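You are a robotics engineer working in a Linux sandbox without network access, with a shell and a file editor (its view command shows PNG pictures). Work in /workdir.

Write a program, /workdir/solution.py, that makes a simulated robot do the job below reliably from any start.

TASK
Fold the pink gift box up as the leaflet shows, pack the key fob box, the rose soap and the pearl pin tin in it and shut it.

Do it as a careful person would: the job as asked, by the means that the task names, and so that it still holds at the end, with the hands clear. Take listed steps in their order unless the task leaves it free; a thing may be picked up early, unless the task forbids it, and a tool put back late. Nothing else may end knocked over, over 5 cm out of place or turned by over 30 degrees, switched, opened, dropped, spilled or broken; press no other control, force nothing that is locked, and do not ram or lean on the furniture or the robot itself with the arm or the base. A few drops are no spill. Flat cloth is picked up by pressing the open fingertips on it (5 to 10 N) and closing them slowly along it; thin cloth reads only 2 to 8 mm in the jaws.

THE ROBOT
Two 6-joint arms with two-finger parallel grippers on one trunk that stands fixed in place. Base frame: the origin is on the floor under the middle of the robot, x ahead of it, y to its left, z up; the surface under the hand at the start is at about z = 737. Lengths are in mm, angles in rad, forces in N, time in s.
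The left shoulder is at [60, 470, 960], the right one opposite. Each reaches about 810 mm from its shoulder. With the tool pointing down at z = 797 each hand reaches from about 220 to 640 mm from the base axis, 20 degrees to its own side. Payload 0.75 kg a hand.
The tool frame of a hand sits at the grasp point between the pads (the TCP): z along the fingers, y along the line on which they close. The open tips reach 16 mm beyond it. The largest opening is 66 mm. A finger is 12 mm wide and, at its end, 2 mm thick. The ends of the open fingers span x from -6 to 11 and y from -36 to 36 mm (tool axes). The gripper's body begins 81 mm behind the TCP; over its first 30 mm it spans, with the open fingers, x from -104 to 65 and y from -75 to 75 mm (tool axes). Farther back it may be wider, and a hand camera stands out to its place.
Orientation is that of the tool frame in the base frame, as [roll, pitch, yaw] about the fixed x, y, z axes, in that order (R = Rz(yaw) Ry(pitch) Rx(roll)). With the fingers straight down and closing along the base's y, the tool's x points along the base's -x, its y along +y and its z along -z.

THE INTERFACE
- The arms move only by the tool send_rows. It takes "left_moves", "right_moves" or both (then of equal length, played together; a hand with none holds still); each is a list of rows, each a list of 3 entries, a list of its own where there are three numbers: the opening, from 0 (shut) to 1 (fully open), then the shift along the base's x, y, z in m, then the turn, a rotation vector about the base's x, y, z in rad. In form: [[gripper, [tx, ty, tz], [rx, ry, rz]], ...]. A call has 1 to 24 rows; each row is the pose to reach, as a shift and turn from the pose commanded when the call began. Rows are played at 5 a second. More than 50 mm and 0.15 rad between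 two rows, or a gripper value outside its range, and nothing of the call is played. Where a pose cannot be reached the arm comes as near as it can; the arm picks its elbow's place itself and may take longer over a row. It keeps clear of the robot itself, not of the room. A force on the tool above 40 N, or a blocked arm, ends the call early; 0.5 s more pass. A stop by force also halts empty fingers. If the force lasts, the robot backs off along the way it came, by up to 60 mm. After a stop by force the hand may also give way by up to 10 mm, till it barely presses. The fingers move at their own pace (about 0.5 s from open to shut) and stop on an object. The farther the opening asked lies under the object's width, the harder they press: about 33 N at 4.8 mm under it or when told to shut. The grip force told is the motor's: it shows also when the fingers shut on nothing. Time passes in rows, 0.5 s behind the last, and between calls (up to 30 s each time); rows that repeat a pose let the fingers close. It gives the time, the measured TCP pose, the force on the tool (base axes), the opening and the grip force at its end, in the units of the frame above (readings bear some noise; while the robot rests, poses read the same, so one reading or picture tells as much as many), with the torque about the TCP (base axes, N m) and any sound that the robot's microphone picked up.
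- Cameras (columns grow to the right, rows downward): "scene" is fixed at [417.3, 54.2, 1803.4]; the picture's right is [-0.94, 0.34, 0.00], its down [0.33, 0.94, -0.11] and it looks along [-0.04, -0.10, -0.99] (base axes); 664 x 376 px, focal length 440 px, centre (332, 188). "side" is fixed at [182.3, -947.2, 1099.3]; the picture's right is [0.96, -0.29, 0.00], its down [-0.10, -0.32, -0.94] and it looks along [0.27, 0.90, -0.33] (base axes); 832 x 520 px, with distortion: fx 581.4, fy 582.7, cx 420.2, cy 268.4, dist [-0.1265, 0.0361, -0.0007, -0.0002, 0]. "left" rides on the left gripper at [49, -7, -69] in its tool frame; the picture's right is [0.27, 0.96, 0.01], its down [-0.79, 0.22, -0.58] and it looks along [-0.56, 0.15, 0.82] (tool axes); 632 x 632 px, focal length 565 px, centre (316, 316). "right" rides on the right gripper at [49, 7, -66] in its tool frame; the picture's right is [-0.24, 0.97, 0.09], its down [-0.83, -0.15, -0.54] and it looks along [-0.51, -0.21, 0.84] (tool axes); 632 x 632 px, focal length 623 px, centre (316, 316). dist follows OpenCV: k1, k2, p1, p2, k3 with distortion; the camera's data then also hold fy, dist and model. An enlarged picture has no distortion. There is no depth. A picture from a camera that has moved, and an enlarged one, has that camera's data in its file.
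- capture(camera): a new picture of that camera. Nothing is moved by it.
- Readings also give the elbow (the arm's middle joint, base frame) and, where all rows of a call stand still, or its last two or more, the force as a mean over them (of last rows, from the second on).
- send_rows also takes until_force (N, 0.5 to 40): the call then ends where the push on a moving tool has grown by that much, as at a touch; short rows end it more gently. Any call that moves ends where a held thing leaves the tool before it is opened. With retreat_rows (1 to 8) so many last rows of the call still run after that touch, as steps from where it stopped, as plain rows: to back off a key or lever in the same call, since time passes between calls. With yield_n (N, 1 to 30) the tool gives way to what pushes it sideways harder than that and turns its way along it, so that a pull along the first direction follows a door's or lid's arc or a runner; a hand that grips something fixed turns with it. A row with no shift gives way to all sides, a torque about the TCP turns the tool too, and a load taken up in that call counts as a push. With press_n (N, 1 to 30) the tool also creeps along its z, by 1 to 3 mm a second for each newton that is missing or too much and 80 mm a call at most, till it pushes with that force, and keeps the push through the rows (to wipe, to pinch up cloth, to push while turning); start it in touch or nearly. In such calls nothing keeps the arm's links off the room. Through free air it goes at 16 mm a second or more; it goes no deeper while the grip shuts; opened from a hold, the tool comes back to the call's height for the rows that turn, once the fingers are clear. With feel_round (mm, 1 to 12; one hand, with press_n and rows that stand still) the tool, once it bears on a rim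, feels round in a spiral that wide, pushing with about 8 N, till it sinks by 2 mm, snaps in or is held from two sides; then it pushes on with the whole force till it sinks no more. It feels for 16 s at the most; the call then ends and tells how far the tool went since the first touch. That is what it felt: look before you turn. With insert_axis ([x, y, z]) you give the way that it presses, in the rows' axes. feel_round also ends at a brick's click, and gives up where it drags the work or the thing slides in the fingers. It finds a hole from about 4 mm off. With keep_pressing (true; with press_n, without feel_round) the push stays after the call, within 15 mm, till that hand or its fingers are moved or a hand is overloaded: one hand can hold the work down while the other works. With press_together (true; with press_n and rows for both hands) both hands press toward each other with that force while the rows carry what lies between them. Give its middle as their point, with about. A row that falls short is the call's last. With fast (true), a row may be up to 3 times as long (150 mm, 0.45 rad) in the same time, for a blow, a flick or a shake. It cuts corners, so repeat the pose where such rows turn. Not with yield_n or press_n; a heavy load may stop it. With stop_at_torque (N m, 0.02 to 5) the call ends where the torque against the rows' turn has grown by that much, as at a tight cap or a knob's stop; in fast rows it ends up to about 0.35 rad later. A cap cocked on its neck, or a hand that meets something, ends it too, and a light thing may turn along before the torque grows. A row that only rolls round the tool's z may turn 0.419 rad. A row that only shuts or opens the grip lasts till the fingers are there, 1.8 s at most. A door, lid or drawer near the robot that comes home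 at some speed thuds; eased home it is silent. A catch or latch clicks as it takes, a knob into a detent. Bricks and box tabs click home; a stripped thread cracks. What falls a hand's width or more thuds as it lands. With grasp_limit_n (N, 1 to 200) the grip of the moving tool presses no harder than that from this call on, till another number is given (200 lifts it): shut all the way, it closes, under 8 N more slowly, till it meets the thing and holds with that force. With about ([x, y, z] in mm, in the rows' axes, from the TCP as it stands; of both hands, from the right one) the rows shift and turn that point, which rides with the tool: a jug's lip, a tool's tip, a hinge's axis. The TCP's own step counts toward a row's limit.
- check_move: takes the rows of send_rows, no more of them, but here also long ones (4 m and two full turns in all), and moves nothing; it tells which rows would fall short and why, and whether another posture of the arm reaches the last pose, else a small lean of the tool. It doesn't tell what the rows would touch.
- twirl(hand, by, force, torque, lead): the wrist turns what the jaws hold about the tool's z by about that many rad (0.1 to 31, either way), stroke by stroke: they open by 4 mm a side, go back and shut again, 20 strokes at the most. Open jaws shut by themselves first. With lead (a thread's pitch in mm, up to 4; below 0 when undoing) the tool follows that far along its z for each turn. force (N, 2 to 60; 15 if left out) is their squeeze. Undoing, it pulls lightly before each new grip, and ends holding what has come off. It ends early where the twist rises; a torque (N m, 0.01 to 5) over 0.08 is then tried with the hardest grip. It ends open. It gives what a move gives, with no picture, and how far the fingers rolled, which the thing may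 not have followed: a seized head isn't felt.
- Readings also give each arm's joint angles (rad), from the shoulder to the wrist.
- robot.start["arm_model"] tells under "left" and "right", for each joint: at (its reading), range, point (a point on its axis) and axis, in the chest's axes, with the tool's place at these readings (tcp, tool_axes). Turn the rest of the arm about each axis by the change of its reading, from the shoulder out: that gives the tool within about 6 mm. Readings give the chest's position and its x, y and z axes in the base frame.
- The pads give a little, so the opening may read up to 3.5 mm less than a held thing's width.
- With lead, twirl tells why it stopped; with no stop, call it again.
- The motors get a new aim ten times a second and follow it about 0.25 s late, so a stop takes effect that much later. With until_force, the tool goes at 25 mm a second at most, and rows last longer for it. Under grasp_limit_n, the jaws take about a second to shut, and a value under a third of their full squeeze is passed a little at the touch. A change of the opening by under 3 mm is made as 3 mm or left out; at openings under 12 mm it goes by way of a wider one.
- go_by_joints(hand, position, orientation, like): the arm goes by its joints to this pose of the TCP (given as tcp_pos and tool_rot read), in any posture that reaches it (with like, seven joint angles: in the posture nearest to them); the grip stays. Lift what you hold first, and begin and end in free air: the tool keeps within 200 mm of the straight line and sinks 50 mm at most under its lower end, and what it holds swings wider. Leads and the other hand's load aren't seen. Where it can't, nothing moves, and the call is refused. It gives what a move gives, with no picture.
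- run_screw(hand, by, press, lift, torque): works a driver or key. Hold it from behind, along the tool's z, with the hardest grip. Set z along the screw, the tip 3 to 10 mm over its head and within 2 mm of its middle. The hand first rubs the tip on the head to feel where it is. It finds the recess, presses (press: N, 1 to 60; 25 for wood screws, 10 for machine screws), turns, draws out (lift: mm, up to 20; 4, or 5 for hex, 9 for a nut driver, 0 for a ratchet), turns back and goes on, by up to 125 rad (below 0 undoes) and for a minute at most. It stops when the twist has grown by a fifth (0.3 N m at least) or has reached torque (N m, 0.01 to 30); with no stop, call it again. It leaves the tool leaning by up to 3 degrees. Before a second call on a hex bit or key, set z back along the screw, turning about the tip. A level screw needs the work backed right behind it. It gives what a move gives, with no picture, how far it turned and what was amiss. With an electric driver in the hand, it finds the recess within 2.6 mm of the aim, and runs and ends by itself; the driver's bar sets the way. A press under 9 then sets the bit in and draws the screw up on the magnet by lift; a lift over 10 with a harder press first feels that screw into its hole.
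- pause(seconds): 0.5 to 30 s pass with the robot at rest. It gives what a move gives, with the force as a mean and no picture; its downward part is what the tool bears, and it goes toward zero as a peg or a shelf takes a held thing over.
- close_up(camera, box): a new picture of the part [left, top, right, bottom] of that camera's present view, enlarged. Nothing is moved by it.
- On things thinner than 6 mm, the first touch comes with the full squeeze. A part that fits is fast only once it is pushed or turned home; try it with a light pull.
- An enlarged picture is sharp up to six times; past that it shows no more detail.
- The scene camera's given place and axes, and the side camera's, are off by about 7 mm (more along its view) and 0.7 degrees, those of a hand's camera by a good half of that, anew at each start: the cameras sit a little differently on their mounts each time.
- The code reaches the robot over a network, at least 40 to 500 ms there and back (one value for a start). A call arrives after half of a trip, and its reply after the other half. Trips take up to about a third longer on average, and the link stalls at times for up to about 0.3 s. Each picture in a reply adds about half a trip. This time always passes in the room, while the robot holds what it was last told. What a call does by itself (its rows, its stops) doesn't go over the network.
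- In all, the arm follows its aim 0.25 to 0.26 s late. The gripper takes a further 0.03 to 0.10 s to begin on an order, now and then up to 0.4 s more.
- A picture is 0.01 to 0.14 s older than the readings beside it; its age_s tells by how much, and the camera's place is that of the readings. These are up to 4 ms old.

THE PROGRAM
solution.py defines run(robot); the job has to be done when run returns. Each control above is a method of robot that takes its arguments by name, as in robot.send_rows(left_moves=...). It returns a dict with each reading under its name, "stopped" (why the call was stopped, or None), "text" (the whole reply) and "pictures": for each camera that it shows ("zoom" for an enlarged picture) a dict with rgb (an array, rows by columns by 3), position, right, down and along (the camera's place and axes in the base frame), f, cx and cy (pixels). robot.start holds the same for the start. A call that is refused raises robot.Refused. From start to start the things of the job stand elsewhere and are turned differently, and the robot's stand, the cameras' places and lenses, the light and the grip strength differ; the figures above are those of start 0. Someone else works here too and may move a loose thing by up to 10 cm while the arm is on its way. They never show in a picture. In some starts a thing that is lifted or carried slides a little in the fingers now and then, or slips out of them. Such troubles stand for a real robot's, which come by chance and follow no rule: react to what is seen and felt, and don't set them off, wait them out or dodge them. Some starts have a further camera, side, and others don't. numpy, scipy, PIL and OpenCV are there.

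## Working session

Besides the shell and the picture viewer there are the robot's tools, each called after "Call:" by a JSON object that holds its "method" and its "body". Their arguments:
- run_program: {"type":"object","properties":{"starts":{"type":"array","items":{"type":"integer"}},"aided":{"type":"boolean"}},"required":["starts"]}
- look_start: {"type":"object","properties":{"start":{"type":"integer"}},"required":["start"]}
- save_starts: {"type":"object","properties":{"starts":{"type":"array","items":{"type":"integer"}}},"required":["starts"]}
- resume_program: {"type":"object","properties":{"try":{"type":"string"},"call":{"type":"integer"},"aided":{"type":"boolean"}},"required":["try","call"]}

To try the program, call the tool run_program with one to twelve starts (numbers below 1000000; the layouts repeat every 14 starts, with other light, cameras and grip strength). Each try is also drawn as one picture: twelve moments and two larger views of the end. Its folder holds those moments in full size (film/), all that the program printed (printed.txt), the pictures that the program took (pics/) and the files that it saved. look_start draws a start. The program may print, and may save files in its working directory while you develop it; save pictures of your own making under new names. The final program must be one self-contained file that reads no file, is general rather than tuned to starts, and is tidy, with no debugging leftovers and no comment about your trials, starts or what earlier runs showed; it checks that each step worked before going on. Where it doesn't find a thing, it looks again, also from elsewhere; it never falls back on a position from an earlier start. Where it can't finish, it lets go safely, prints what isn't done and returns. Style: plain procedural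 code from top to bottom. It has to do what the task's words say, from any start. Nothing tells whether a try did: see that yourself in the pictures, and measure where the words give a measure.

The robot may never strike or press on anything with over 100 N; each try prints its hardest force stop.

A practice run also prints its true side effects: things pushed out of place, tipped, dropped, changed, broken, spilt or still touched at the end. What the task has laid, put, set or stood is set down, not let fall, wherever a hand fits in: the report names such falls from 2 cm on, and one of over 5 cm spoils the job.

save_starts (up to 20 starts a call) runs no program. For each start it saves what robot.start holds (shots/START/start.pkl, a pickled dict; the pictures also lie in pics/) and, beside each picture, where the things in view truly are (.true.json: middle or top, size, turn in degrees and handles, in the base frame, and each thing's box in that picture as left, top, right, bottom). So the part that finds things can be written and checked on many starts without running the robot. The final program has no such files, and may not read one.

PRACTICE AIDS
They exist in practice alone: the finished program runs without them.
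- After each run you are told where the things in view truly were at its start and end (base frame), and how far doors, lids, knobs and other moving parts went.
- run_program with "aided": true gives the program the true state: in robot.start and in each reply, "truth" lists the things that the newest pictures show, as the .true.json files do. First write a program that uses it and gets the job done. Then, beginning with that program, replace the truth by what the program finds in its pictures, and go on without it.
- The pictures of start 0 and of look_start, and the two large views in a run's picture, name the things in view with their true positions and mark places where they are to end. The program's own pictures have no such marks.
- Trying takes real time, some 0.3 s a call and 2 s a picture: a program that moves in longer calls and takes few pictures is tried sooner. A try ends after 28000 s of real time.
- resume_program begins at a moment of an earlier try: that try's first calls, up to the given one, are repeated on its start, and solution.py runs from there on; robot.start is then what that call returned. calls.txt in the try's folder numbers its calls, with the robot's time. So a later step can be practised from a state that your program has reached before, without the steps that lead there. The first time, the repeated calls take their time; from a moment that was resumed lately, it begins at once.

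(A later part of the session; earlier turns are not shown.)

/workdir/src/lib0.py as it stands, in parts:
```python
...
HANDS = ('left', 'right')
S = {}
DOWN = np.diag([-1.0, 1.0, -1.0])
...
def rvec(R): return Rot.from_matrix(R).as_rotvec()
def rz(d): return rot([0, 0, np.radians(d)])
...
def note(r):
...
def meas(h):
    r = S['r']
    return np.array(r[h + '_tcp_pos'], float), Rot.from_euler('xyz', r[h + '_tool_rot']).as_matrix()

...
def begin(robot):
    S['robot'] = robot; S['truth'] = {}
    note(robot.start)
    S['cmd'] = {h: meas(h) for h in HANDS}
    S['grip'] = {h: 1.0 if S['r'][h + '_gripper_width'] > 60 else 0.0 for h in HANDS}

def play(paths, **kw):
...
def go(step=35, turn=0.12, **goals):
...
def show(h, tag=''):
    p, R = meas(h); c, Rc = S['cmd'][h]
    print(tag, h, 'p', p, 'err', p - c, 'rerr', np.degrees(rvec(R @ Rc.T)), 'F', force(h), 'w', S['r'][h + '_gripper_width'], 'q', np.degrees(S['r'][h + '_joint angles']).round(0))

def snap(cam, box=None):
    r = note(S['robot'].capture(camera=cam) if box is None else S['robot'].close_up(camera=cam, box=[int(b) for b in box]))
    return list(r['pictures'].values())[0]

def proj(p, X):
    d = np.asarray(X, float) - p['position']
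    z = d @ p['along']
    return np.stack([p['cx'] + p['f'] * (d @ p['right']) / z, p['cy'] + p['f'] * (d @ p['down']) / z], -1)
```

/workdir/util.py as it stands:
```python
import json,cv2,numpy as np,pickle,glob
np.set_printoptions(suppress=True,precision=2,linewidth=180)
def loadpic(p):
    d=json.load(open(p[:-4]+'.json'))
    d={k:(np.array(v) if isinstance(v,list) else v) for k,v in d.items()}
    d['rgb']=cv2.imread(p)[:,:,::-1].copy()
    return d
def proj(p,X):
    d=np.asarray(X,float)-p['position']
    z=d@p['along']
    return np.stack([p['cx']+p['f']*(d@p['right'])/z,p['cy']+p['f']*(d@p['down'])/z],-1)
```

```bash
cd /workdir; cat > src/kin.py <<'E'
SIGN = {'left': -1.0, 'right': 1.0}
SHOULDER = {'left': np.array([60.0, 470.0, 960.0]), 'right': np.array([60.0, -470.0, 960.0])}
UPPER, BEND, FORE, WRIST = 305.85, 0.1960, 300.0, 199.8
FLANGE = np.array([[0.0, 0.0, 1.0], [0.0, 1.0, 0.0], [-1.0, 0.0, 0.0]])

def spin(axis, a):
    c, s = np.cos(a), np.sin(a)
    if axis == 0: return np.array([[1, 0, 0], [0, c, -s], [0, s, c]])
    if axis == 1: return np.array([[c, 0, s], [0, 1, 0], [-s, 0, c]])
    return np.array([[c, -s, 0], [s, c, 0], [0, 0, 1]])

def fk(h, q):
    s = SIGN[h]
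    R = spin(2, s * q[0])
    p = SHOULDER[h] + R @ spin(1, q[1] + BEND) @ [0, 0, UPPER]
    R = R @ spin(1, q[1] + q[2] - np.pi / 2)
    p = p + R[:, 0] * FORE
    R = R @ spin(0, s * q[3]) @ spin(1, q[4]) @ spin(0, s * q[5])
    return p + R[:, 0] * WRIST, R @ FLANGE

def ik(h, p, R):
    s = SIGN[h]
    w = p - WRIST * R[:, 2] - SHOULDER[h]
    d = min(np.linalg.norm(w), UPPER + FORE - 0.01)
    yaw = np.arctan2(w[1], w[0])
    q1 = np.arctan2(np.hypot(w[0], w[1]), w[2]) - np.arccos((UPPER**2 + d**2 - FORE**2) / (2 * UPPER * d)) - BEND
    q2 = np.pi - np.arccos((UPPER**2 + FORE**2 - d**2) / (2 * UPPER * FORE)) + BEND
    M = (spin(2, yaw) @ spin(1, q1 + q2 - np.pi / 2)).T @ R @ FLANGE.T
    return np.array([s * yaw, q1, q2, s * np.arctan2(M[1, 0], -M[2, 0]), np.arccos(np.clip(M[0, 0], -1, 1)), s * np.arctan2(M[0, 1], M[0, 2])])

def joints(h, r=None):
    return np.delete(np.array((r or S['r'])[h + '_joint angles'], float), 2)
E
cat src/lib0.py src/kin.py > L.py; python3 - <<'E'
from L import *
np.set_printoptions(precision=2)
am,b,data=pickle.load(open('runs/003_start4/cal.pkl','rb'))
for h,r,z in data[4::2]:
    q=joints(h,r);p,R=fk(h,q);pm=np.array(r[h+'_tcp_pos']);Rm=Rot.from_euler('xyz',r[h+'_tool_rot']).as_matrix()
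    C=np.c_[z['right'],z['down'],z['along']]
    print(h,p-pm,np.degrees(rvec(R@Rm.T)),np.degrees(ik(h,pm,Rm)-q), Rm.T@(z['position']-pm), np.degrees(rvec(Rm.T@C)))
ims=[cv2.resize(z['rgb'][:,:,::-1],(420,420)) for h,r,z in [data[i] for i in (4,5,6,8,17,18,19,22)]]
cv2.imwrite('v/a.png',np.vstack([np.hstack(ims[:4]),np.hstack(ims[4:])]))
print(data[11][1]['text'][-300:])
E
```

```text
left [-0.54 -0.1  -0.54] [ 0.01  0.12 -0.12] [-0.03 -0.04 -0.05 -0.07 -0.01  0.1 ] [ 55.88 -20.95 -72.68] [-31.05 -23.66  71.17]
left [-0.13  0.28 -0.16] [0.02 0.17 0.02] [ 0.05 -0.05  0.06 -0.11 -0.14  0.07] [ 56.08 -20.81 -72.79] [-31.03 -23.61  71.23]
left [-0.29  0.42 -0.65] [ 0.13  0.04 -0.03] [-0.01 -0.04 -0.07  0.09 -0.   -0.03] [ 55.88 -21.21 -72.88] [-31.04 -23.61  71.21]
left [ 0.12 -0.3   0.26] [ 0.04 -0.16 -0.08] [-0.06 -0.13  0.31  0.15 -0.11  0.02] [ 55.77 -20.98 -72.79] [-31.07 -23.55  71.21]
left [ 0.19  0.34 -0.19] [ 0.13 -0.03 -0.03] [ 0.03 -0.03  0.02 -0.47  0.04  0.57] [ 55.8  -21.07 -72.76] [-30.99 -23.62  71.22]
left [0.37 0.01 0.  ] [ 0.01 -0.09  0.04] [  -0.     -0.03    0.02  180.64   13.82 -180.65] [ 55.61 -21.03 -72.79] [-31.06 -23.62  71.2 ]
left [-0.11  0.04  0.12] [ 0.1  -0.02 -0.06] [  -0.05    0.04    0.02  180.96   11.95 -180.91] [ 55.7  -20.9  -73.01] [-31.01 -23.66  71.25]
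right [-0.11 -0.21  0.45] [0.03 0.02 0.02] [ 0.01  0.27 -0.44 -0.02  0.19  0.05] [ 48.25   9.   -68.06] [-25.49 -30.59 106.65]
right [0.32 0.42 0.59] [ 0.   -0.05  0.1 ] [-0.02 -0.06  0.24  0.04 -0.15  0.07] [ 47.96   9.44 -68.12] [-25.48 -30.57 106.59]
right [0.48 0.27 0.13] [-0.   -0.09  0.16] [-0.03 -0.03  0.08  0.05  0.03  0.11] [ 48.62   9.4  -68.18] [-25.51 -30.57 106.62]
right [-0.03 -0.03 -0.21] [-0.14  0.    0.13] [-0.07 -0.08  0.03  0.15 -0.05 -0.04] [ 48.28   9.52 -67.85] [-25.47 -30.57 106.62]
right [ 0.44 -0.47  0.06] [-0.02 -0.02  0.07] [ 0.07  0.02 -0.02  0.03 -0.01  0.12] [ 48.27   9.59 -67.98] [-25.51 -30.61 106.6 ]
right [-0.1  -0.14 -0.18] [0.06 0.06 0.03] [ 0.05  0.01 -0.05 -0.1   0.04  0.13] [ 48.32   9.4  -67.92] [-25.44 -30.5  106.72]
.31, -1.88]
right_torque: [-0.08, -0.12, 0.01]
right_gripper_width: 66.0
right_grasp_force: 0.1
right_joint angles: [-0.333, -0.232, 0.0, 1.998, 0.017, 1.386, -0.34]
right_elbow: [50.0, -466.0, 1266.0]
chest position: [-0.0, 0.0, 959.8]
chest axes: [[1.0, 0.0, 0.0], [0.0, 1.0, 0.0], [0.0, 0.0, 1.0]]
```

View /workdir/v/a.png

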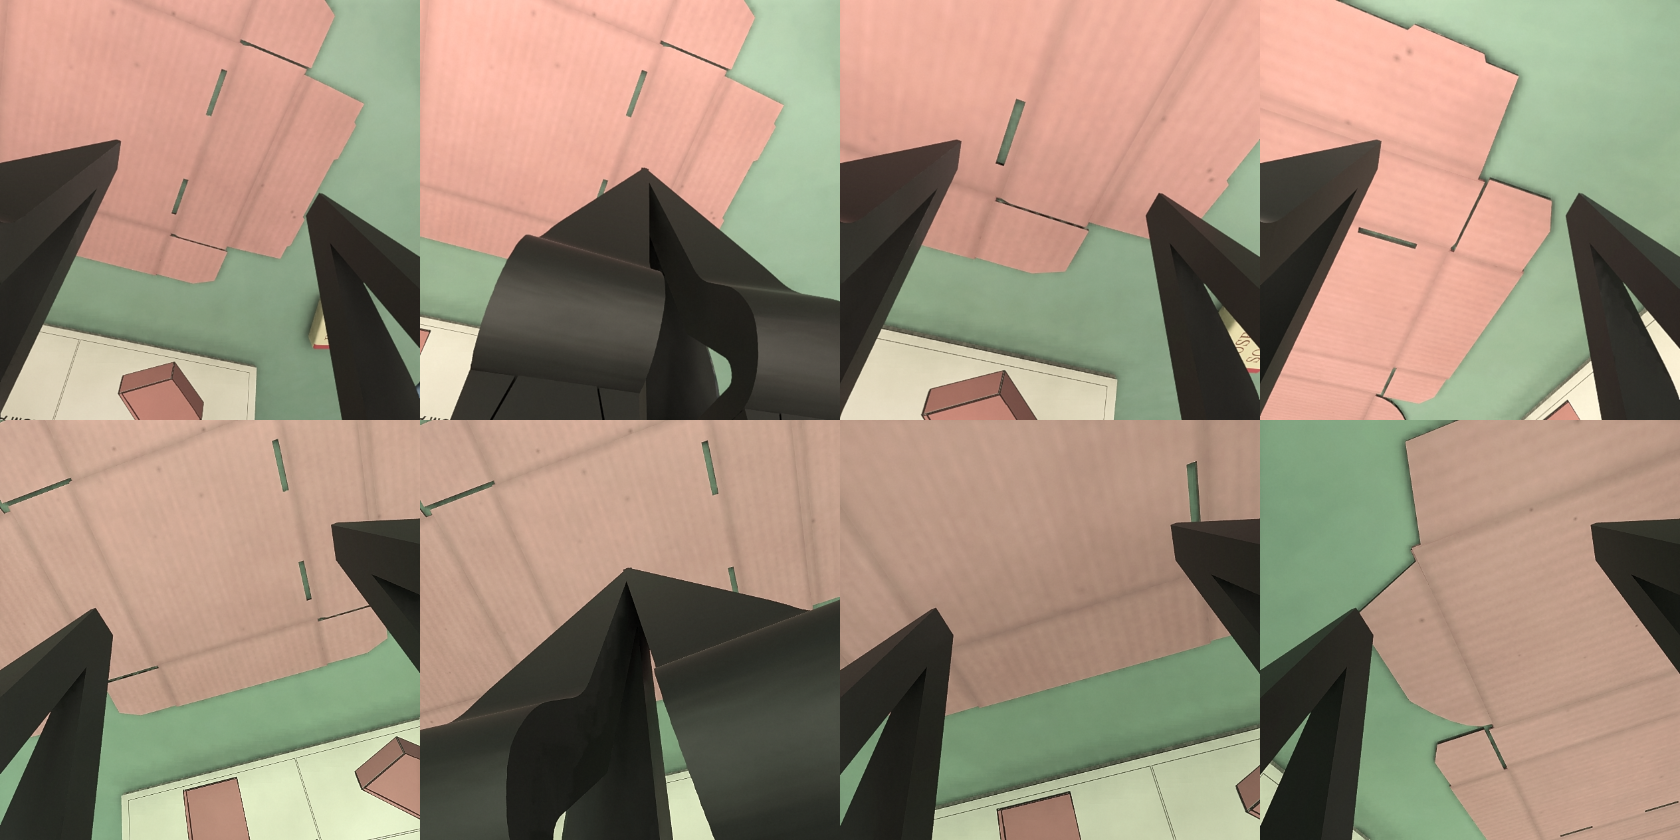

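```bash
cd /workdir; cat > exp/e2.py <<'E'
def run(robot):
    begin(robot)
    side = robot.start['pictures']['side']
    p = side['position'] + side['along'] * 620
    z = side['down']; p = p + z * 30
    go(left=([330, 480, 1000], DOWN))
    out = []
    for x, g in ((-side['along'], 1.0), (-side['along'], 0.0), (-side['right'], 0.0), (side['along'], 0.0)):
        R = np.c_[x, np.cross(z, x), z]
        go(right=(p, R, g)); note(robot.pause(seconds=0.6)); show('right')
        out.append((meas('right'), snap('side', [200, 60, 640, 335]), snap('side', [330, 215, 510, 330])))
    pickle.dump(out, open('g.pkl', 'wb'))
E
cat src/lib0.py src/kin.py exp/e2.py > solution.py; python3 - <<'E'
from util import *
for i in range(14):
    d=pickle.load(open(f'shots/{i}/start.pkl','rb'));s=d['pictures']['side'];print(i,s['position'],s['along'],s['f'])
E
```

```text
0 [ 182.3 -947.2 1099.3] [ 0.27  0.9  -0.33] 581.4
1 [ 185.   701.5 1037.1] [ 0.28 -0.93 -0.24] 625.7
2 [ 162.6 -843.  1135. ] [ 0.27  0.89 -0.37] 638.3
3 [ 143.2  810.4 1045. ] [ 0.34 -0.92 -0.21] 657.6
4 [ 168.1 -789.3 1168.3] [ 0.2   0.89 -0.41] 595.8
5 [  27.  -827.4 1190.3] [ 0.34  0.85 -0.41] 632.6
6 [ 128.4  844.1 1058.3] [ 0.34 -0.91 -0.24] 670.9
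7 [ 693.2  927.8 1278.6] [-0.34 -0.87 -0.35] 657.6
8 [  35.5 -797.3 1169.6] [ 0.43  0.83 -0.37] 644.7
9 [ 112.1 -811.5 1051.3] [ 0.32  0.92 -0.23] 638.3
10 [ 278.7  791.5 1241.2] [ 0.1  -0.87 -0.48] 569.0
11 [ 137.   778.  1051.4] [ 0.31 -0.93 -0.21] 632.0
12 [ -31.9 1070.6 1352.8] [ 0.4  -0.82 -0.4 ] 638.3
13 [ -108.7 -1139.5  1418.3] [ 0.35  0.83 -0.43] 644.7
```

Call:
{"method": "run_program", "body": {"starts": [0]}}

```text
start 0: the program ran to its end; ended at 24 s after 17 calls; force stops 0; side effects: none; picture: runs/004_start0/film.png
truly, at the start (base frame, mm): pink gift box middle [371.0, -136.0, 738.0], turned 165.0 degrees; key fob box middle [333.0, 129.0, 747.0], turned -150.0 degrees; pink gift box inside top [371.0, -138.0, 740.0], turned 165.0 degrees; rose soap middle [409.0, 252.0, 747.0], turned 127.0 degrees; pearl pin tin middle [434.0, 153.0, 746.0], turned -42.0 degrees; pink gift box back wall middle [343.0, -241.0, 738.0], turned to -0.0 degrees (shut 90.0, open 0.0); pink gift box left side middle [480.0, -166.0, 738.0], turned to -0.0 degrees (shut 90.0, open 0.0); pink gift box left back ear middle [452.0, -269.0, 738.0], turned to 0.0 degrees (shut 90.0, open 0.0); pink gift box right side middle [262.0, -106.0, 738.0], turned to -0.0 degrees (shut 90.0, open 0.0); pink gift box front wall middle [399.0, -32.0, 738.0], turned to -0.0 degrees (shut 90.0, open 0.0); pink gift box right back ear middle [234.0, -210.0, 738.0], turned to 0.0 degrees (shut 90.0, open 0.0); pink gift box left front ear middle [508.0, -62.0, 738.0], turned to -0.0 degrees (shut 90.0, open 0.0); pink gift box wall top middle [407.0, -3.0, 738.0], turned to -0.0 degrees (shut 90.0, open 0.0); pink gift box lid middle [316.0, -340.0, 738.0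], turned to 0.0 degrees (shut 90.0, open 0.0); pink gift box inner wall middle [415.0, 26.0, 738.0], turned to -0.0 degrees (shut 90.0, open 0.0); pink gift box right front ear middle [290.0, -3.0, 738.0], turned to -0.0 degrees (shut 90.0, open 0.0)
truly, at the end (base frame, mm): pink gift box middle [371.0, -136.0, 738.0], turned 165.0 degrees; key fob box middle [333.0, 129.0, 747.0], turned -150.0 degrees; pink gift box inside top [371.0, -138.0, 740.0], turned 165.0 degrees; rose soap middle [409.0, 252.0, 747.0], turned 127.0 degrees; pearl pin tin middle [434.0, 153.0, 746.0], turned -42.0 degrees; pink gift box lid middle [316.0, -340.0, 738.0], turned to 0.0 degrees (shut 90.0, open 0.0); pink gift box lid flap middle [290.0, -435.0, 738.0], turned to 0.0 degrees (shut 90.0, open 0.0); pink gift box left lid wing middle [414.0, -370.0, 738.0], turned to 0.0 degrees (shut 90.0, open 0.0); pink gift box right lid wing middle [216.0, -316.0, 738.0], turned to 0.0 degrees (shut 90.0, open 0.0); pink gift box back wall middle [343.0, -241.0, 738.0], turned to -0.0 degrees (shut 90.0, open 0.0); pink gift box left back ear middle [452.0, -269.0, 738.0], turned to 0.0 degrees (shut 90.0, open 0.0); pink gift box right back ear middle [234.0, -210.0, 738.0], turned to 0.0 degrees (shut 90.0, open 0.0); grey plug middle [363.0, -670.0, 743.0], turned -1.0 degrees; pink gift box left side middle [480.0, -166.0, 738.0], turned to -0.0 degrees (shut 90.0, open 0.0); pink gift box right side middle [262.0, -106.0, 738.0], turned to -0.0 degrees (shut 90.0, open 0.0); pink gift box front wall middle [399.0, -32.0, 738.0], turned to -0.0 degrees (shut 90.0, open 0.0)
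truly, parts that move: pink gift box back wall turns from 90 (shut) to 0 (open) degrees: -0 at the start, -0 to -0 on the way, -0 at the end; pink gift box left side turns from 90 (shut) to 0 (open) degrees: -0 at the start, -0 to -0 on the way, -0 at the end; pink gift box left back ear turns from 90 (shut) to 0 (open) degrees: 0 at the start, 0 to 0 on the way, 0 at the end; pink gift box right side turns from 90 (shut) to 0 (open) degrees: -0 at the start, -0 to -0 on the way, -0 at the end; pink gift box front wall turns from 90 (shut) to 0 (open) degrees: -0 at the start, -0 to -0 on the way, -0 at the end; pink gift box right back ear turns from 90 (shut) to 0 (open) degrees: 0 at the start, 0 to 0 on the way, 0 at the end; pink gift box left front ear turns from 90 (shut) to 0 (open) degrees: -0 at the start, -0 to -0 on the way, -0 at the end; pink gift box wall top turns from 90 (shut) to 0 (open) degrees: -0 at the start, -0 to -0 on the way, -0 at the end
 right p [ 347.1 -394.9  866.5] err [-1.7  1.7  0.5] rerr [ 0.5  1.7 -0.4] F [ 5.7  2.4 -1.5] w 66.0 q [ 24.  10.   0. 120. -15.  65. -42.]
 right p [ 347.1 -395.4  866.3] err [-1.7  1.2  0.3] rerr [ 0.5  1.7 -0.4] F [ 4.8  1.9 -2.8] w 0.0 q [ 23.  10.   0. 120. -15.  65. -42.]
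 right p [ 348.9 -396.2  867.1] err [0.1 0.4 1.1] rerr [0.3 0.2 0.3] F [ 5.2  2.8 -1.3] w 0.0 q [ 24.   9.   0. 121. -16.  64.  49.]
 right p [ 345.1 -397.5  868.8] err [-3.7 -0.9  2.8] rerr [-1.3  0.9  0.6] F [-0.6  0.2 -0.1] w 0.0 q [ 25.   9.   0. 121. -17.  65. 140.]
```

```bash
cd /workdir; python3 - <<'E'
from L import *
o=pickle.load(open('runs/004_start0/g.pkl','rb'))
ims=[]
for (p,R),a,b in o:
    im=a['rgb'][:,:,::-1].copy()
    im=(255*(im/255.)**0.6).astype(np.uint8)
    e=a['right']
    for zz in range(-200,21,20):
        for xx in range(-120,121,20):
            u=proj(a,p+R[:,2]*zz+e*xx); cv2.circle(im,tuple(int(round(t)) for t in u),2 if (xx==0 or zz==0) else 1,(0,0,255),-1)
    ims.append(im)
cv2.imwrite('v/a.png',np.vstack([np.hstack(ims[:2]),np.hstack(ims[2:])]))
ims=[(255*(b['rgb'][:,:,::-1]/255.)**0.6).astype(np.uint8) for _,a,b in o]
cv2.imwrite('v/b.png',np.vstack([np.hstack(ims[:2]),np.hstack(ims[2:])]))
print(o[0][2]['f']/620)
E
```

```text
4.22016129032258
```

View /workdir/v/a.png

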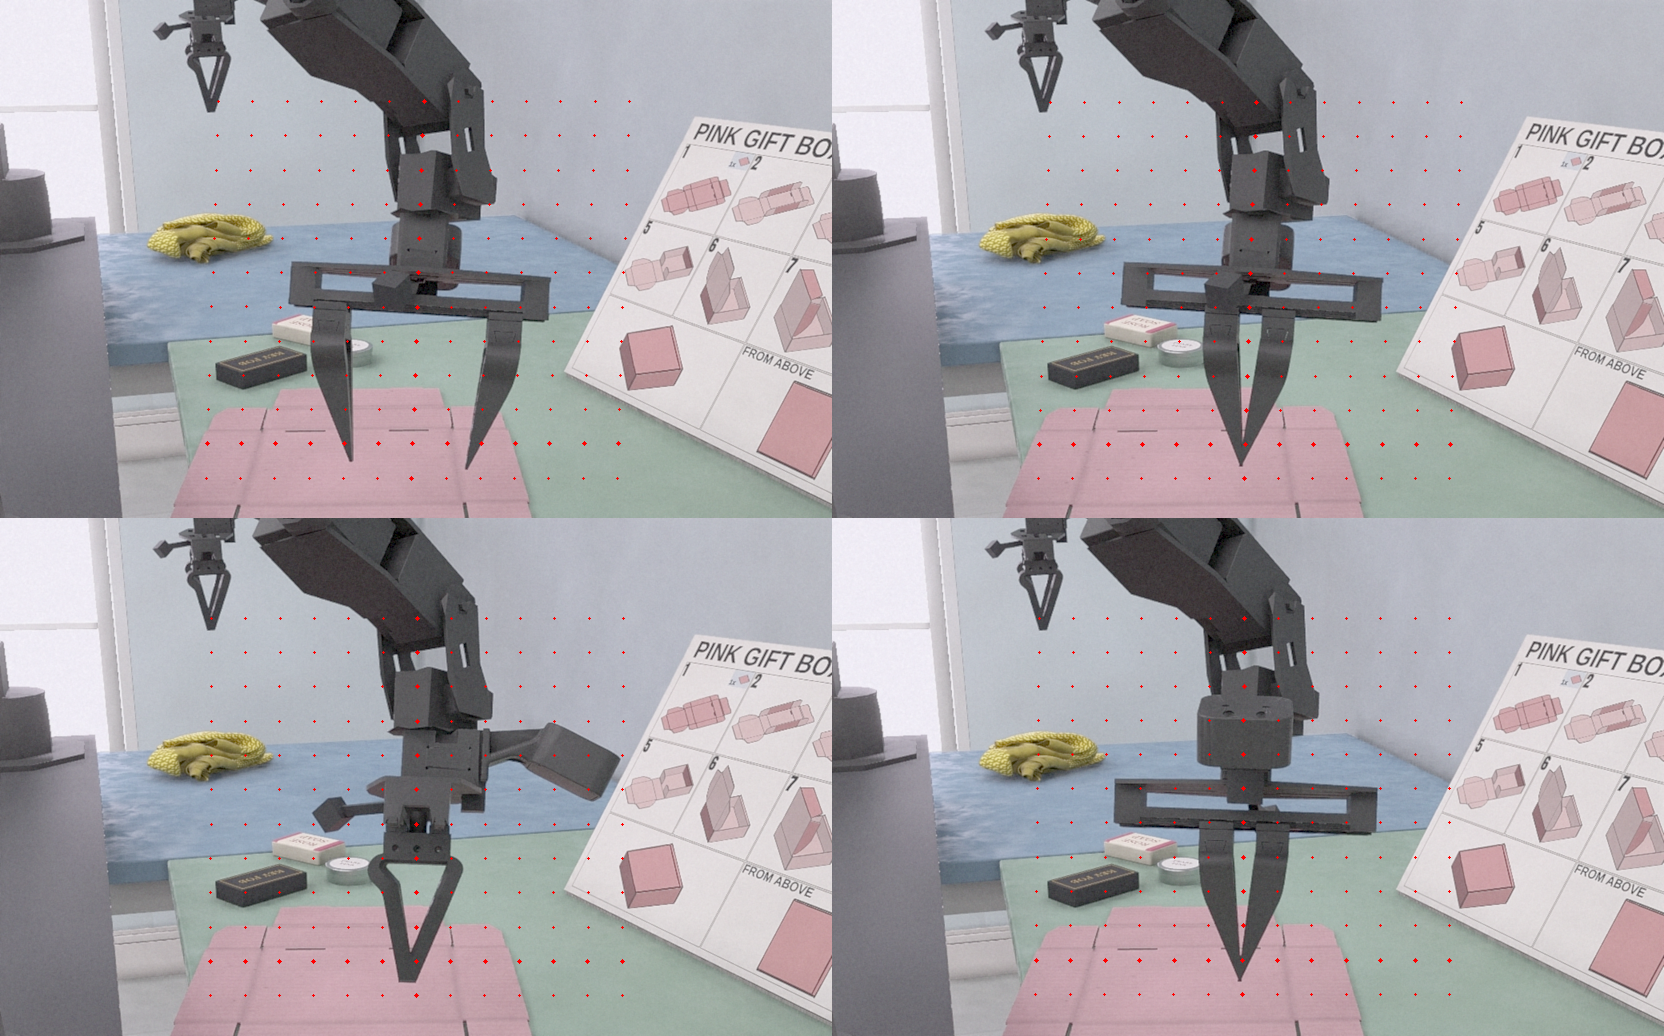

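View /workdir/v/b.png

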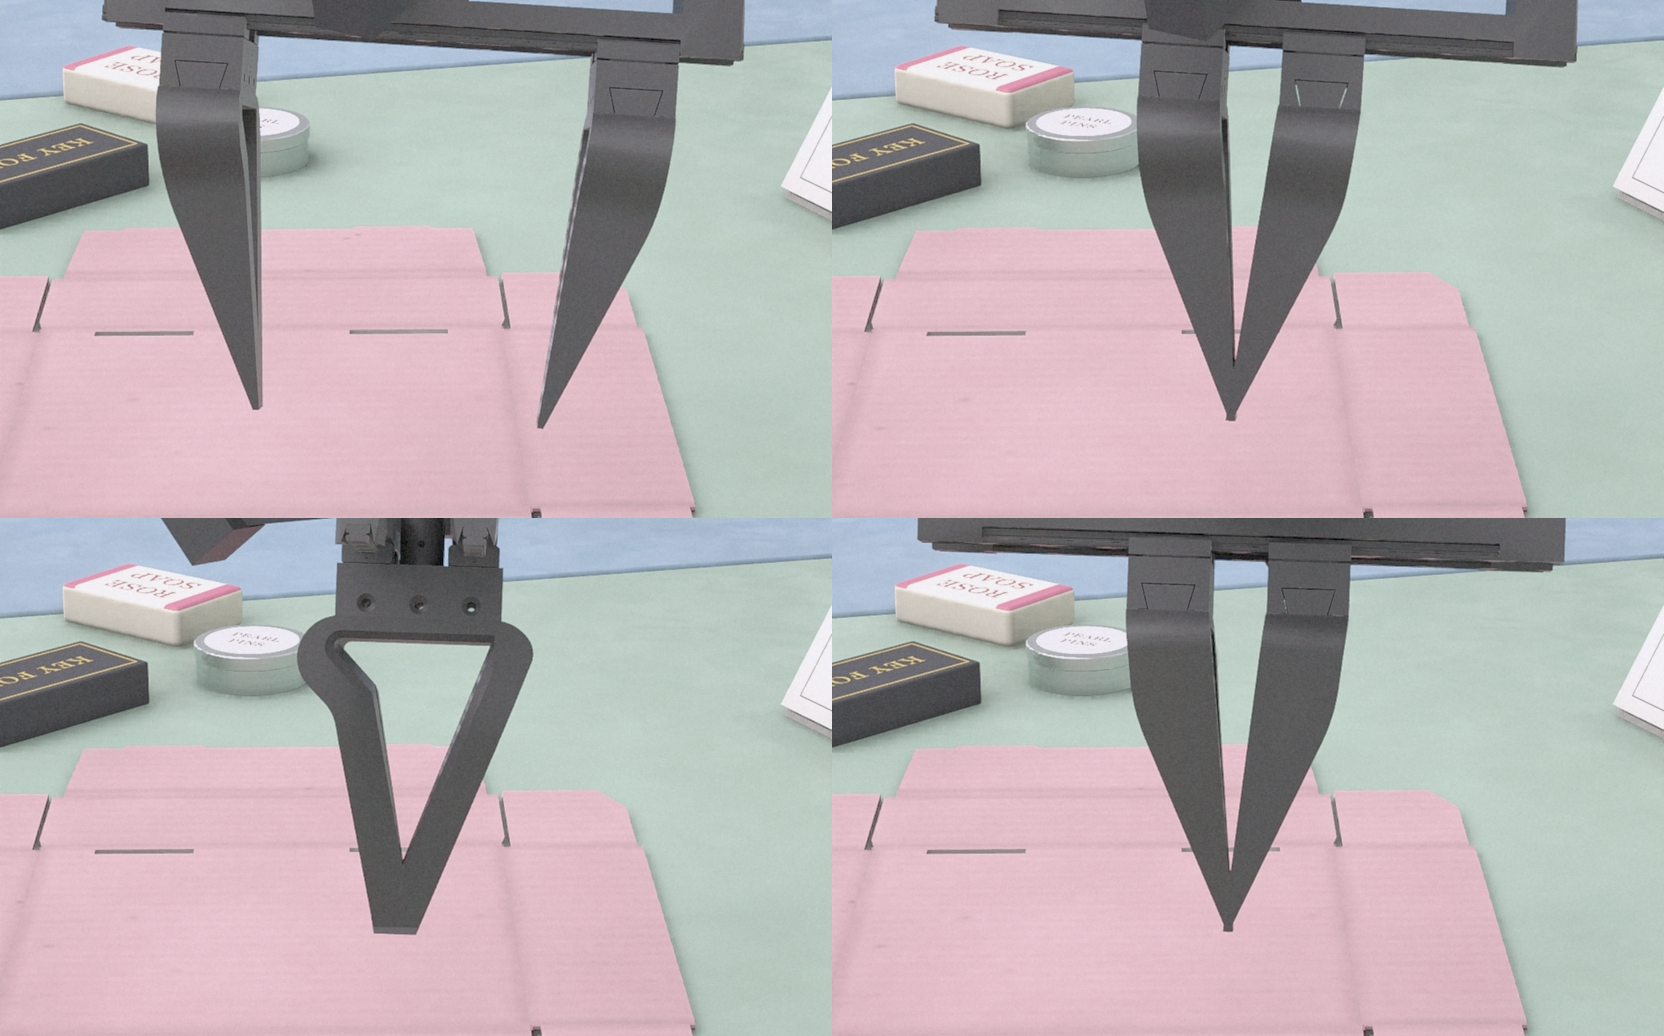

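```bash
cd /workdir; cat >> src/kin.py <<'E'

def jac(h, q):
    p, R = fk(h, q)
    J = np.zeros((6, 6))
    for i in range(6):
        p1, R1 = fk(h, q + 1e-5 * np.eye(6)[i])
        J[:, i] = np.r_[(p1 - p) / 1000, rvec(R1 @ R.T)] / 1e-5
    return J

def unit(v): return np.asarray(v, float) / np.linalg.norm(v)

def frame(z, x):
    z = unit(z); x = unit(x - z * (z @ x))
    return np.c_[x, np.cross(z, x), z]

def ok(h, p, R):
    q = np.degrees(ik(h, p, R))
    return 38 < q[2] < 165 and q[1] < 66 and 20 < q[4] < 120 and abs(q[3]) < 120 and abs(q[5]) < 168
E
cat > exp/e3.py <<'E'
def run(robot):
    begin(robot)
    rng = np.random.default_rng(1)
    b = S['truth']['pink gift box']
    c = np.array(b['centre']); B = rz(b['yaw'])
    park = {'left': [330, 480, 1000], 'right': [330, -560, 1000]}
    go(left=(park['left'], DOWN), right=(park['right'], DOWN))
    data = []; jd = []
    sc = snap('scene'); data.append(('scene', dict(S['r']), sc))
    for y in (-110, 60, 240):
        u, v = proj(sc, c + B @ [0, y, 0]); w = 250 * sc['f'] / np.linalg.norm(sc['position'] - c)
        z = snap('scene', [u - w, max(0, v - w * .6), u + w, min(376, v + w * .6)]); data.append(('zoom', dict(S['r']), z))
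    for h in HANDS:
        cam = robot.start['pictures'][h]
        R0 = Rot.from_euler('xyz', robot.start[h + '_tool_rot']).as_matrix()
        al = R0.T @ unit(cam['along'] - .2 * cam['down'])
        cp = R0.T @ (cam['position'] - robot.start[h + '_tcp_pos'])
        k = 0
        while k < 14:
            t = c + B @ [rng.choice([-80, 80]), rng.choice([-120, 120, 260]), 0]
            hd = unit((t - SHOULDER[h]) * [1, 1, 0])
            z = hd * rng.uniform(-.2, .8) + np.cross([0, 0, 1], hd) * rng.uniform(-.6, .6) + [0, 0, -1]
            R = frame(z, rz(rng.uniform(-110, 110)) @ -hd)
            p = t - R @ al * rng.uniform(200, 300) - R @ cp
            if p[2] < 810 or p[0] > 480 or p[0] < 290 or not ok(h, p, R): continue
            q0, q1 = ik(h, *S['cmd'][h]), ik(h, p, R)
            n = int(np.abs(q1 - q0).sum() / 0.1) + 3
            path = [fk(h, q0 + (q1 - q0) * (i + 1) / n) + (1.0,) for i in range(n)]
            if min(x[0][2] for x in path) < 800: continue
            k += 1
            play({h: path})
            jd.append((h, q1, dict(S['r']), 0))
            note(robot.pause(seconds=0.6))
            jd.append((h, q1, dict(S['r']), 1))
            z = snap(h)
            data.append((h, dict(S['r']), z))
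        for k in range(30):
            q = q1 + rng.normal(size=6) * 0.015
            play({h: [fk(h, q) + (1.0,)] * 3})
            jd.append((h, q, dict(S['r']), 2))
        for g in (0.5, 0.0):
            play({h: [S['cmd'][h] + (g,)] * 4}); z = snap(h); data.append((h, dict(S['r']), z))
        q0, q1 = ik(h, *S['cmd'][h]), ik(h, np.array(park[h]), DOWN)
        n = int(np.abs(q1 - q0).sum() / 0.1) + 3
        play({h: [fk(h, q0 + (q1 - q0) * (i + 1) / n) + (1.0,) for i in range(n)]})
    for d in data: d[1].pop('pictures', None)
    pickle.dump((jd, b, data), open('cal.pkl', 'wb'))
E
cat src/lib0.py src/kin.py > L.py; cat L.py exp/e3.py > solution.py
```

```text
(no output)
```

Call:
{"method": "run_program", "body": {"starts": [4,17], "aided": true}}

```text
start 4: the program crashed; ended at 200 s after 87 calls; force stops 0; side effects: none; picture: runs/005_start4/film.png
truly, at the start (base frame, mm): pink gift box middle [395.0, -13.0, 735.0], turned -179.0 degrees; key fob box middle [404.0, 385.0, 743.0], turned 174.0 degrees; pink gift box inside top [395.0, -15.0, 737.0], turned -179.0 degrees; rose soap middle [523.0, 276.0, 743.0], turned -164.0 degrees; pearl pin tin middle [251.0, 241.0, 743.0], turned 58.0 degrees; pink gift box right side middle [282.0, -16.0, 735.0], turned to -0.0 degrees (shut 90.0, open 0.0); pink gift box front wall middle [393.0, 95.0, 735.0], turned to -0.0 degrees (shut 90.0, open 0.0); pink gift box right front ear middle [280.0, 92.0, 735.0], turned to -0.0 degrees (shut 90.0, open 0.0); pink gift box wall top middle [392.0, 125.0, 735.0], turned to -0.0 degrees (shut 90.0, open 0.0); pink gift box back wall middle [397.0, -121.0, 735.0], turned to -0.0 degrees (shut 90.0, open 0.0); pink gift box inner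 wall middle [391.0, 154.0, 735.0], turned to -0.0 degrees (shut 90.0, open 0.0); pink gift box right back ear middle [284.0, -123.0, 735.0], turned to 0.0 degrees (shut 90.0, open 0.0); pink gift box left side middle [508.0, -11.0, 735.0], turned to -0.0 degrees (shut 90.0, open 0.0); pink gift box left front ear middle [506.0, 97.0, 735.0], turned to -0.0 degrees (shut 90.0, open 0.0); pink gift box left back ear middle [510.0, -118.0, 735.0], turned to 0.0 degrees (shut 90.0, open 0.0); pink gift box lid middle [399.0, -224.0, 735.0], turned to 0.0 degrees (shut 90.0, open 0.0)
truly, at the end (base frame, mm): pink gift box middle [395.0, -13.0, 735.0], turned -179.0 degrees; key fob box middle [404.0, 385.0, 743.0], turned 174.0 degrees; pink gift box inside top [395.0, -15.0, 737.0], turned -179.0 degrees; rose soap middle [523.0, 276.0, 743.0], turned -164.0 degrees; pearl pin tin middle [251.0, 241.0, 743.0], turned 58.0 degrees; pink gift box right back ear middle [284.0, -123.0, 735.0], turned to 0.0 degrees (shut 90.0, open 0.0); pink gift box right side middle [282.0, -16.0, 735.0], turned to -0.0 degrees (shut 90.0, open 0.0); pink gift box back wall middle [397.0, -121.0, 735.0], turned to -0.0 degrees (shut 90.0, open 0.0); pink gift box right lid wing middle [297.0, -230.0, 735.0], turned to 0.0 degrees (shut 90.0, open 0.0); pink gift box right front ear middle [280.0, 92.0, 735.0], turned to -0.0 degrees (shut 90.0, open 0.0); pink gift box lid middle [399.0, -224.0, 735.0], turned to 0.0 degrees (shut 90.0, open 0.0); pink gift box front wall middle [393.0, 95.0, 735.0], turned to -0.0 degrees (shut 90.0, open 0.0); pink gift box left back ear middle [510.0, -118.0, 735.0], turned to 0.0 degrees (shut 90.0, open 0.0); pink gift box left side middle [508.0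, -11.0, 735.0], turned to -0.0 degrees (shut 90.0, open 0.0); pink gift box wall top middle [392.0, 125.0, 735.0], turned to -0.0 degrees (shut 90.0, open 0.0); pink gift box inner wall middle [391.0, 154.0, 735.0], turned to -0.0 degrees (shut 90.0, open 0.0)
truly, parts that move: pink gift box right side turns from 90 (shut) to 0 (open) degrees: -0 at the start, -0 to -0 on the way, -0 at the end; pink gift box front wall turns from 90 (shut) to 0 (open) degrees: -0 at the start, -0 to -0 on the way, -0 at the end; pink gift box right front ear turns from 90 (shut) to 0 (open) degrees: -0 at the start, -0 to -0 on the way, -0 at the end; pink gift box wall top turns from 90 (shut) to 0 (open) degrees: -0 at the start, -0 to -0 on the way, -0 at the end; pink gift box back wall turns from 90 (shut) to 0 (open) degrees: -0 at the start, -0 to -0 on the way, -0 at the end; pink gift box inner wall turns from 90 (shut) to 0 (open) degrees: -0 at the start, -0 to -0 on the way, -0 at the end; pink gift box right back ear turns from 90 (shut) to 0 (open) degrees: 0 at the start, 0 to 0 on the way, 0 at the end; pink gift box left side turns from 90 (shut) to 0 (open) degrees: -0 at the start, -0 to -0 on the way, -0 at the end
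Traceback (most recent call last):
  File "solution.py", line 164, in run
    play({h: [fk(h, q) + (1.0,)] * 3})
    ~~~~^^^^^^^^^^^^^^^^^^^^^^^^^^^^^^
  File "solution.py", line 47, in play
    r = note(S['robot'].send_rows(**args, **kw))
             ~~~~~~~~~~~~~~~~~~~~^^^^^^^^^^^^^^
Refused: row 1 steps farther than a row can; nothing moved

start 17: the program ran to its end; ended at 430 s after 197 calls; force stops 0; side effects: none; picture: runs/005_start17/film.png
truly, at the start (base frame, mm): pink gift box middle [395.0, -35.0, 739.0], turned 170.0 degrees; key fob box middle [388.0, 256.0, 747.0], turned -134.0 degrees; pink gift box inside top [395.0, -37.0, 741.0], turned 170.0 degrees; rose soap middle [569.0, 128.0, 747.0], turned -1.0 degrees; pearl pin tin middle [581.0, 265.0, 748.0], turned -14.0 degrees; pink gift box back wall middle [377.0, -142.0, 739.0], turned to -0.0 degrees (shut 90.0, open 0.0); pink gift box right side middle [284.0, -17.0, 739.0], turned to -0.0 degrees (shut 90.0, open 0.0); pink gift box right back ear middle [266.0, -123.0, 739.0], turned to 0.0 degrees (shut 90.0, open 0.0); pink gift box left side middle [507.0, -54.0, 739.0], turned to -0.0 degrees (shut 90.0, open 0.0); pink gift box lid middle [360.0, -244.0, 739.0], turned to 0.0 degrees (shut 90.0, open 0.0); pink gift box left back ear middle [489.0, -160.0, 739.0], turned to 0.0 degrees (shut 90.0, open 0.0); pink gift box front wall middle [414.0, 71.0, 739.0], turned to -0.0 degrees (shut 90.0, open 0.0); pink gift box right lid wing middle [259.0, -230.0, 739.0], turned to 0.0 degrees (shut 90.0, open 0.0); pink gift box right front ear middle [302.0, 89.0, 739.0], turned to -0.0 degrees (shut 90.0, open 0.0); pink gift box wall top middle [419.0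, 101.0, 739.0], turned to -0.0 degrees (shut 90.0, open 0.0); pink gift box left lid wing middle [461.0, -264.0, 739.0], turned to 0.0 degrees (shut 90.0, open 0.0)
truly, at the end (base frame, mm): pink gift box middle [395.0, -35.0, 739.0], turned 170.0 degrees; key fob box middle [388.0, 256.0, 747.0], turned -134.0 degrees; pink gift box inside top [395.0, -37.0, 741.0], turned 170.0 degrees; rose soap middle [569.0, 128.0, 747.0], turned -1.0 degrees; pearl pin tin middle [581.0, 265.0, 748.0], turned -14.0 degrees; grey plug middle [332.0, -579.0, 744.0], turned -7.0 degrees; pink gift box lid flap middle [344.0, -341.0, 739.0], turned to 0.0 degrees (shut 90.0, open 0.0); pink gift box lid middle [360.0, -244.0, 739.0], turned to 0.0 degrees (shut 90.0, open 0.0); pink gift box left lid wing middle [461.0, -264.0, 739.0], turned to 0.0 degrees (shut 90.0, open 0.0); pink gift box right lid wing middle [259.0, -230.0, 739.0], turned to 0.0 degrees (shut 90.0, open 0.0); pink gift box inner wall middle [423.0, 130.0, 739.0], turned to -0.0 degrees (shut 90.0, open 0.0)
truly, parts that move: pink gift box back wall turns from 90 (shut) to 0 (open) degrees: -0 at the start, -0 to -0 on the way, -0 at the end; pink gift box right side turns from 90 (shut) to 0 (open) degrees: -0 at the start, -0 to -0 on the way, -0 at the end; pink gift box right back ear turns from 90 (shut) to 0 (open) degrees: 0 at the start, 0 to 0 on the way, 0 at the end; pink gift box left side turns from 90 (shut) to 0 (open) degrees: -0 at the start, -0 to -0 on the way, -0 at the end; pink gift box lid turns from 90 (shut) to 0 (open) degrees: 0 at the start, 0 to 0 on the way, 0 at the end; pink gift box left back ear turns from 90 (shut) to 0 (open) degrees: 0 at the start, 0 to 0 on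 the way, 0 at the end; pink gift box front wall turns from 90 (shut) to 0 (open) degrees: -0 at the start, -0 to -0 on the way, -0 at the end; pink gift box right lid wing turns from 90 (shut) to 0 (open) degrees: 0 at the start, 0 to 0 on the way, 0 at the end
```

```bash
cd /workdir; python3 - <<'E'
from L import *
np.set_printoptions(precision=2)
jd,b,data=pickle.load(open('runs/005_start17/cal.pkl','rb'))
for H in HANDS:
    E=[];T=[];D=[];K=[];prev=None
    for h,q,r,k in jd:
        if h!=H: continue
        qm=ik(h,np.array(r[h+'_tcp_pos']),Rot.from_euler('xyz',r[h+'_tool_rot']).as_matrix())
        tau=jac(h,qm).T@np.r_[r[h+'_contact_force'],r[h+'_torque']]
        E.append(q-qm);T.append(tau);D.append(qm-prev if prev is not None else 0*qm);prev=qm;K.append(k)
    E,T,D,K=map(np.array,(E,T,D,K))
    print(H)
    for j in range(6):
        a=np.polyfit(E[:,j],T[:,j],1)
        m=(K==2)
        print(j,'kp',a.round(2),'res',np.std(T[:,j]-np.polyval(a,E[:,j])).round(2),'err+',np.degrees(np.percentile(E[(D[:,j]>.003)&m,j],[10,50,90])),'err-',np.degrees(np.percentile(E[(D[:,j]<-.003)&m,j],[10,50,90])))
    if H=='left':
      for i in range(0,20): print(K[i],np.degrees(E[i]),np.degrees(D[i]).round(0),T[i])
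E
```

```text
left
0 kp [-26.82   0.19] res 0.44 err+ [0.57 0.64 0.8 ] err- [0.33 0.4  0.53]
1 kp [-20.76   0.17] res 0.51 err+ [0.39 0.47 0.64] err- [-0.81 -0.78 -0.62]
2 kp [-68.04  -0.16] res 1.11 err+ [0.49 0.54 0.82] err- [-0.32 -0.3  -0.02]
3 kp [-0.9  0. ] res 0.18 err+ [0.13 0.43 0.7 ] err- [0.08 0.18 0.44]
4 kp [12.49  0.07] res 0.91 err+ [-2.02 -1.74 -1.56] err- [-2.35 -2.06 -1.99]
5 kp [ 1.1 -0. ] res 0.03 err+ [-0.38  0.    0.22] err- [-0.35 -0.16  0.06]
0 [-0.18  0.41 -1.31  1.45  0.16 -1.1 ] [0. 0. 0. 0. 0. 0.] [ 0.5   0.17  1.26 -0.13  1.21 -0.05]
1 [-0.19  0.41 -1.29  1.41  0.26 -1.08] [ 0.  0. -0.  0. -0. -0.] [-0.06 -0.39  0.72 -0.14  0.93 -0.05]
0 [ 0.55 -1.52  0.43 -2.74 -1.04  2.23] [   7.  -18.   33.  -38.  -16. -121.] [ 0.06  0.74 -1.79  0.03 -1.24  0.05]
1 [ 0.52 -1.54  0.44 -2.67 -1.08  2.29] [ 0.  0. -0. -0.  0. -0.] [-0.49  0.05 -2.4  -0.1  -1.45  0.04]
0 [-0.15 -1.47  0.26  0.28 -0.82  0.15] [  6.  -3.  10. -40.  12. 194.] [ 0.9   0.68 -1.52 -0.2  -1.39 -0.03]
1 [-0.15 -1.47  0.26  0.28 -0.82  0.15] [0. 0. 0. 0. 0. 0.] [ 0.95  0.77 -1.56 -0.15 -1.44  0.  ]
0 [ 0.28 -1.02  0.03  0.04 -1.11 -0.24] [ -37.   -7.   18.  106.  -10. -231.] [-0.23  0.96 -0.93  0.12 -0.74 -0.  ]
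1 [ 0.3  -1.04  0.07  0.09 -1.2  -0.18] [-0.  0. -0. -0.  0. -0.] [-0.64  0.72 -1.02  0.06 -0.84 -0.02]
0 [ 0.48  0.64 -1.36 -2.01  0.41  2.08] [ 38.  17. -38. -84.   4.  77.] [-0.48  0.02  1.86  0.12  1.39  0.02]
1 [ 0.51  0.63 -1.34 -1.99  0.52  2.27] [-0.  0. -0. -0. -0. -0.] [-0.51  0.09  1.3   0.11  1.01  0.04]
0 [ 0.16 -1.24  1.12  0.61 -1.94 -0.42] [ -36.  -27.   40.   57.   14. -115.] [-0.48  0.48 -1.42  0.05 -1.27  0.01]
1 [ 0.18 -1.25  1.11  0.55 -1.97 -0.37] [-0.  0.  0.  0.  0. -0.] [-0.14  0.36 -1.42  0.11 -1.13 -0.05]
0 [ 0.5  -0.1  -0.43 -0.49 -0.91  0.62] [  6.  -5.  29.  64. -22.  31.] [-0.7   0.35 -1.44  0.26 -0.41 -0.04]
1 [ 0.37 -0.05 -0.48 -0.46 -0.55  0.33] [ 0. -0.  0. -0. -0.  0.] [-0.39  0.84 -0.74  0.17 -0.34  0.02]
0 [ 0.18  0.78 -1.15  0.03  0.48  0.06] [  3.   7. -44. -67.  41. 120.] [ 0.54  0.55  2.09 -0.25  1.1   0.02]
1 [ 0.2   0.78 -1.14  0.04  0.47  0.08] [-0.  0. -0. -0.  0. -0.] [ 0.49  0.34  1.84 -0.22  1.01  0.01]
0 [ 0.36 -0.67  1.24  0.19 -2.91 -0.49] [   6.   27.  -36.   -2.  -22. -158.] [ 0.22  0.26  1.81 -0.24  1.34 -0.05]
1 [ 0.34 -0.64  1.19  0.25 -2.85 -0.43] [ 0. -0.  0. -0. -0. -0.] [ 1.06  1.39  2.52 -0.1   1.6   0.01]
0 [-0.35 -0.66 -0.06  1.43  0.02 -1.13] [  7. -28.  40. -13.   6. 205.] [-0.19  0.28 -1.6   0.06 -1.19  0.  ]
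1 [-0.43 -0.58 -0.16  1.25  0.02 -1.24] [ 0. -0.  0.  0. -0.  0.] [-0.41  0.16 -1.77 -0.05 -1.32 -0.02]
right
0 kp [14.45 -0.08] res 0.67 err+ [0.1  0.3  0.39] err- [0.18 0.31 0.4 ]
1 kp [-11.84   0.33] res 0.74 err+ [0.35 0.44 0.72] err- [-1.32 -1.24  0.34]
2 kp [5.36 0.26] res 1.62 err+ [-1.66 -1.18 -0.87] err- [-2.02 -1.42 -1.06]
3 kp [ 0.23 -0.04] res 0.19 err+ [-0.47 -0.39 -0.19] err- [-0.83 -0.72 -0.56]
4 kp [-21.89  -0.1 ] res 1.36 err+ [0.27 0.68 0.98] err- [0.15 0.41 0.75]
5 kp [ 0.13 -0.01] res 0.03 err+ [0.03 0.14 0.27] err- [-0.15 -0.04  0.23]
```

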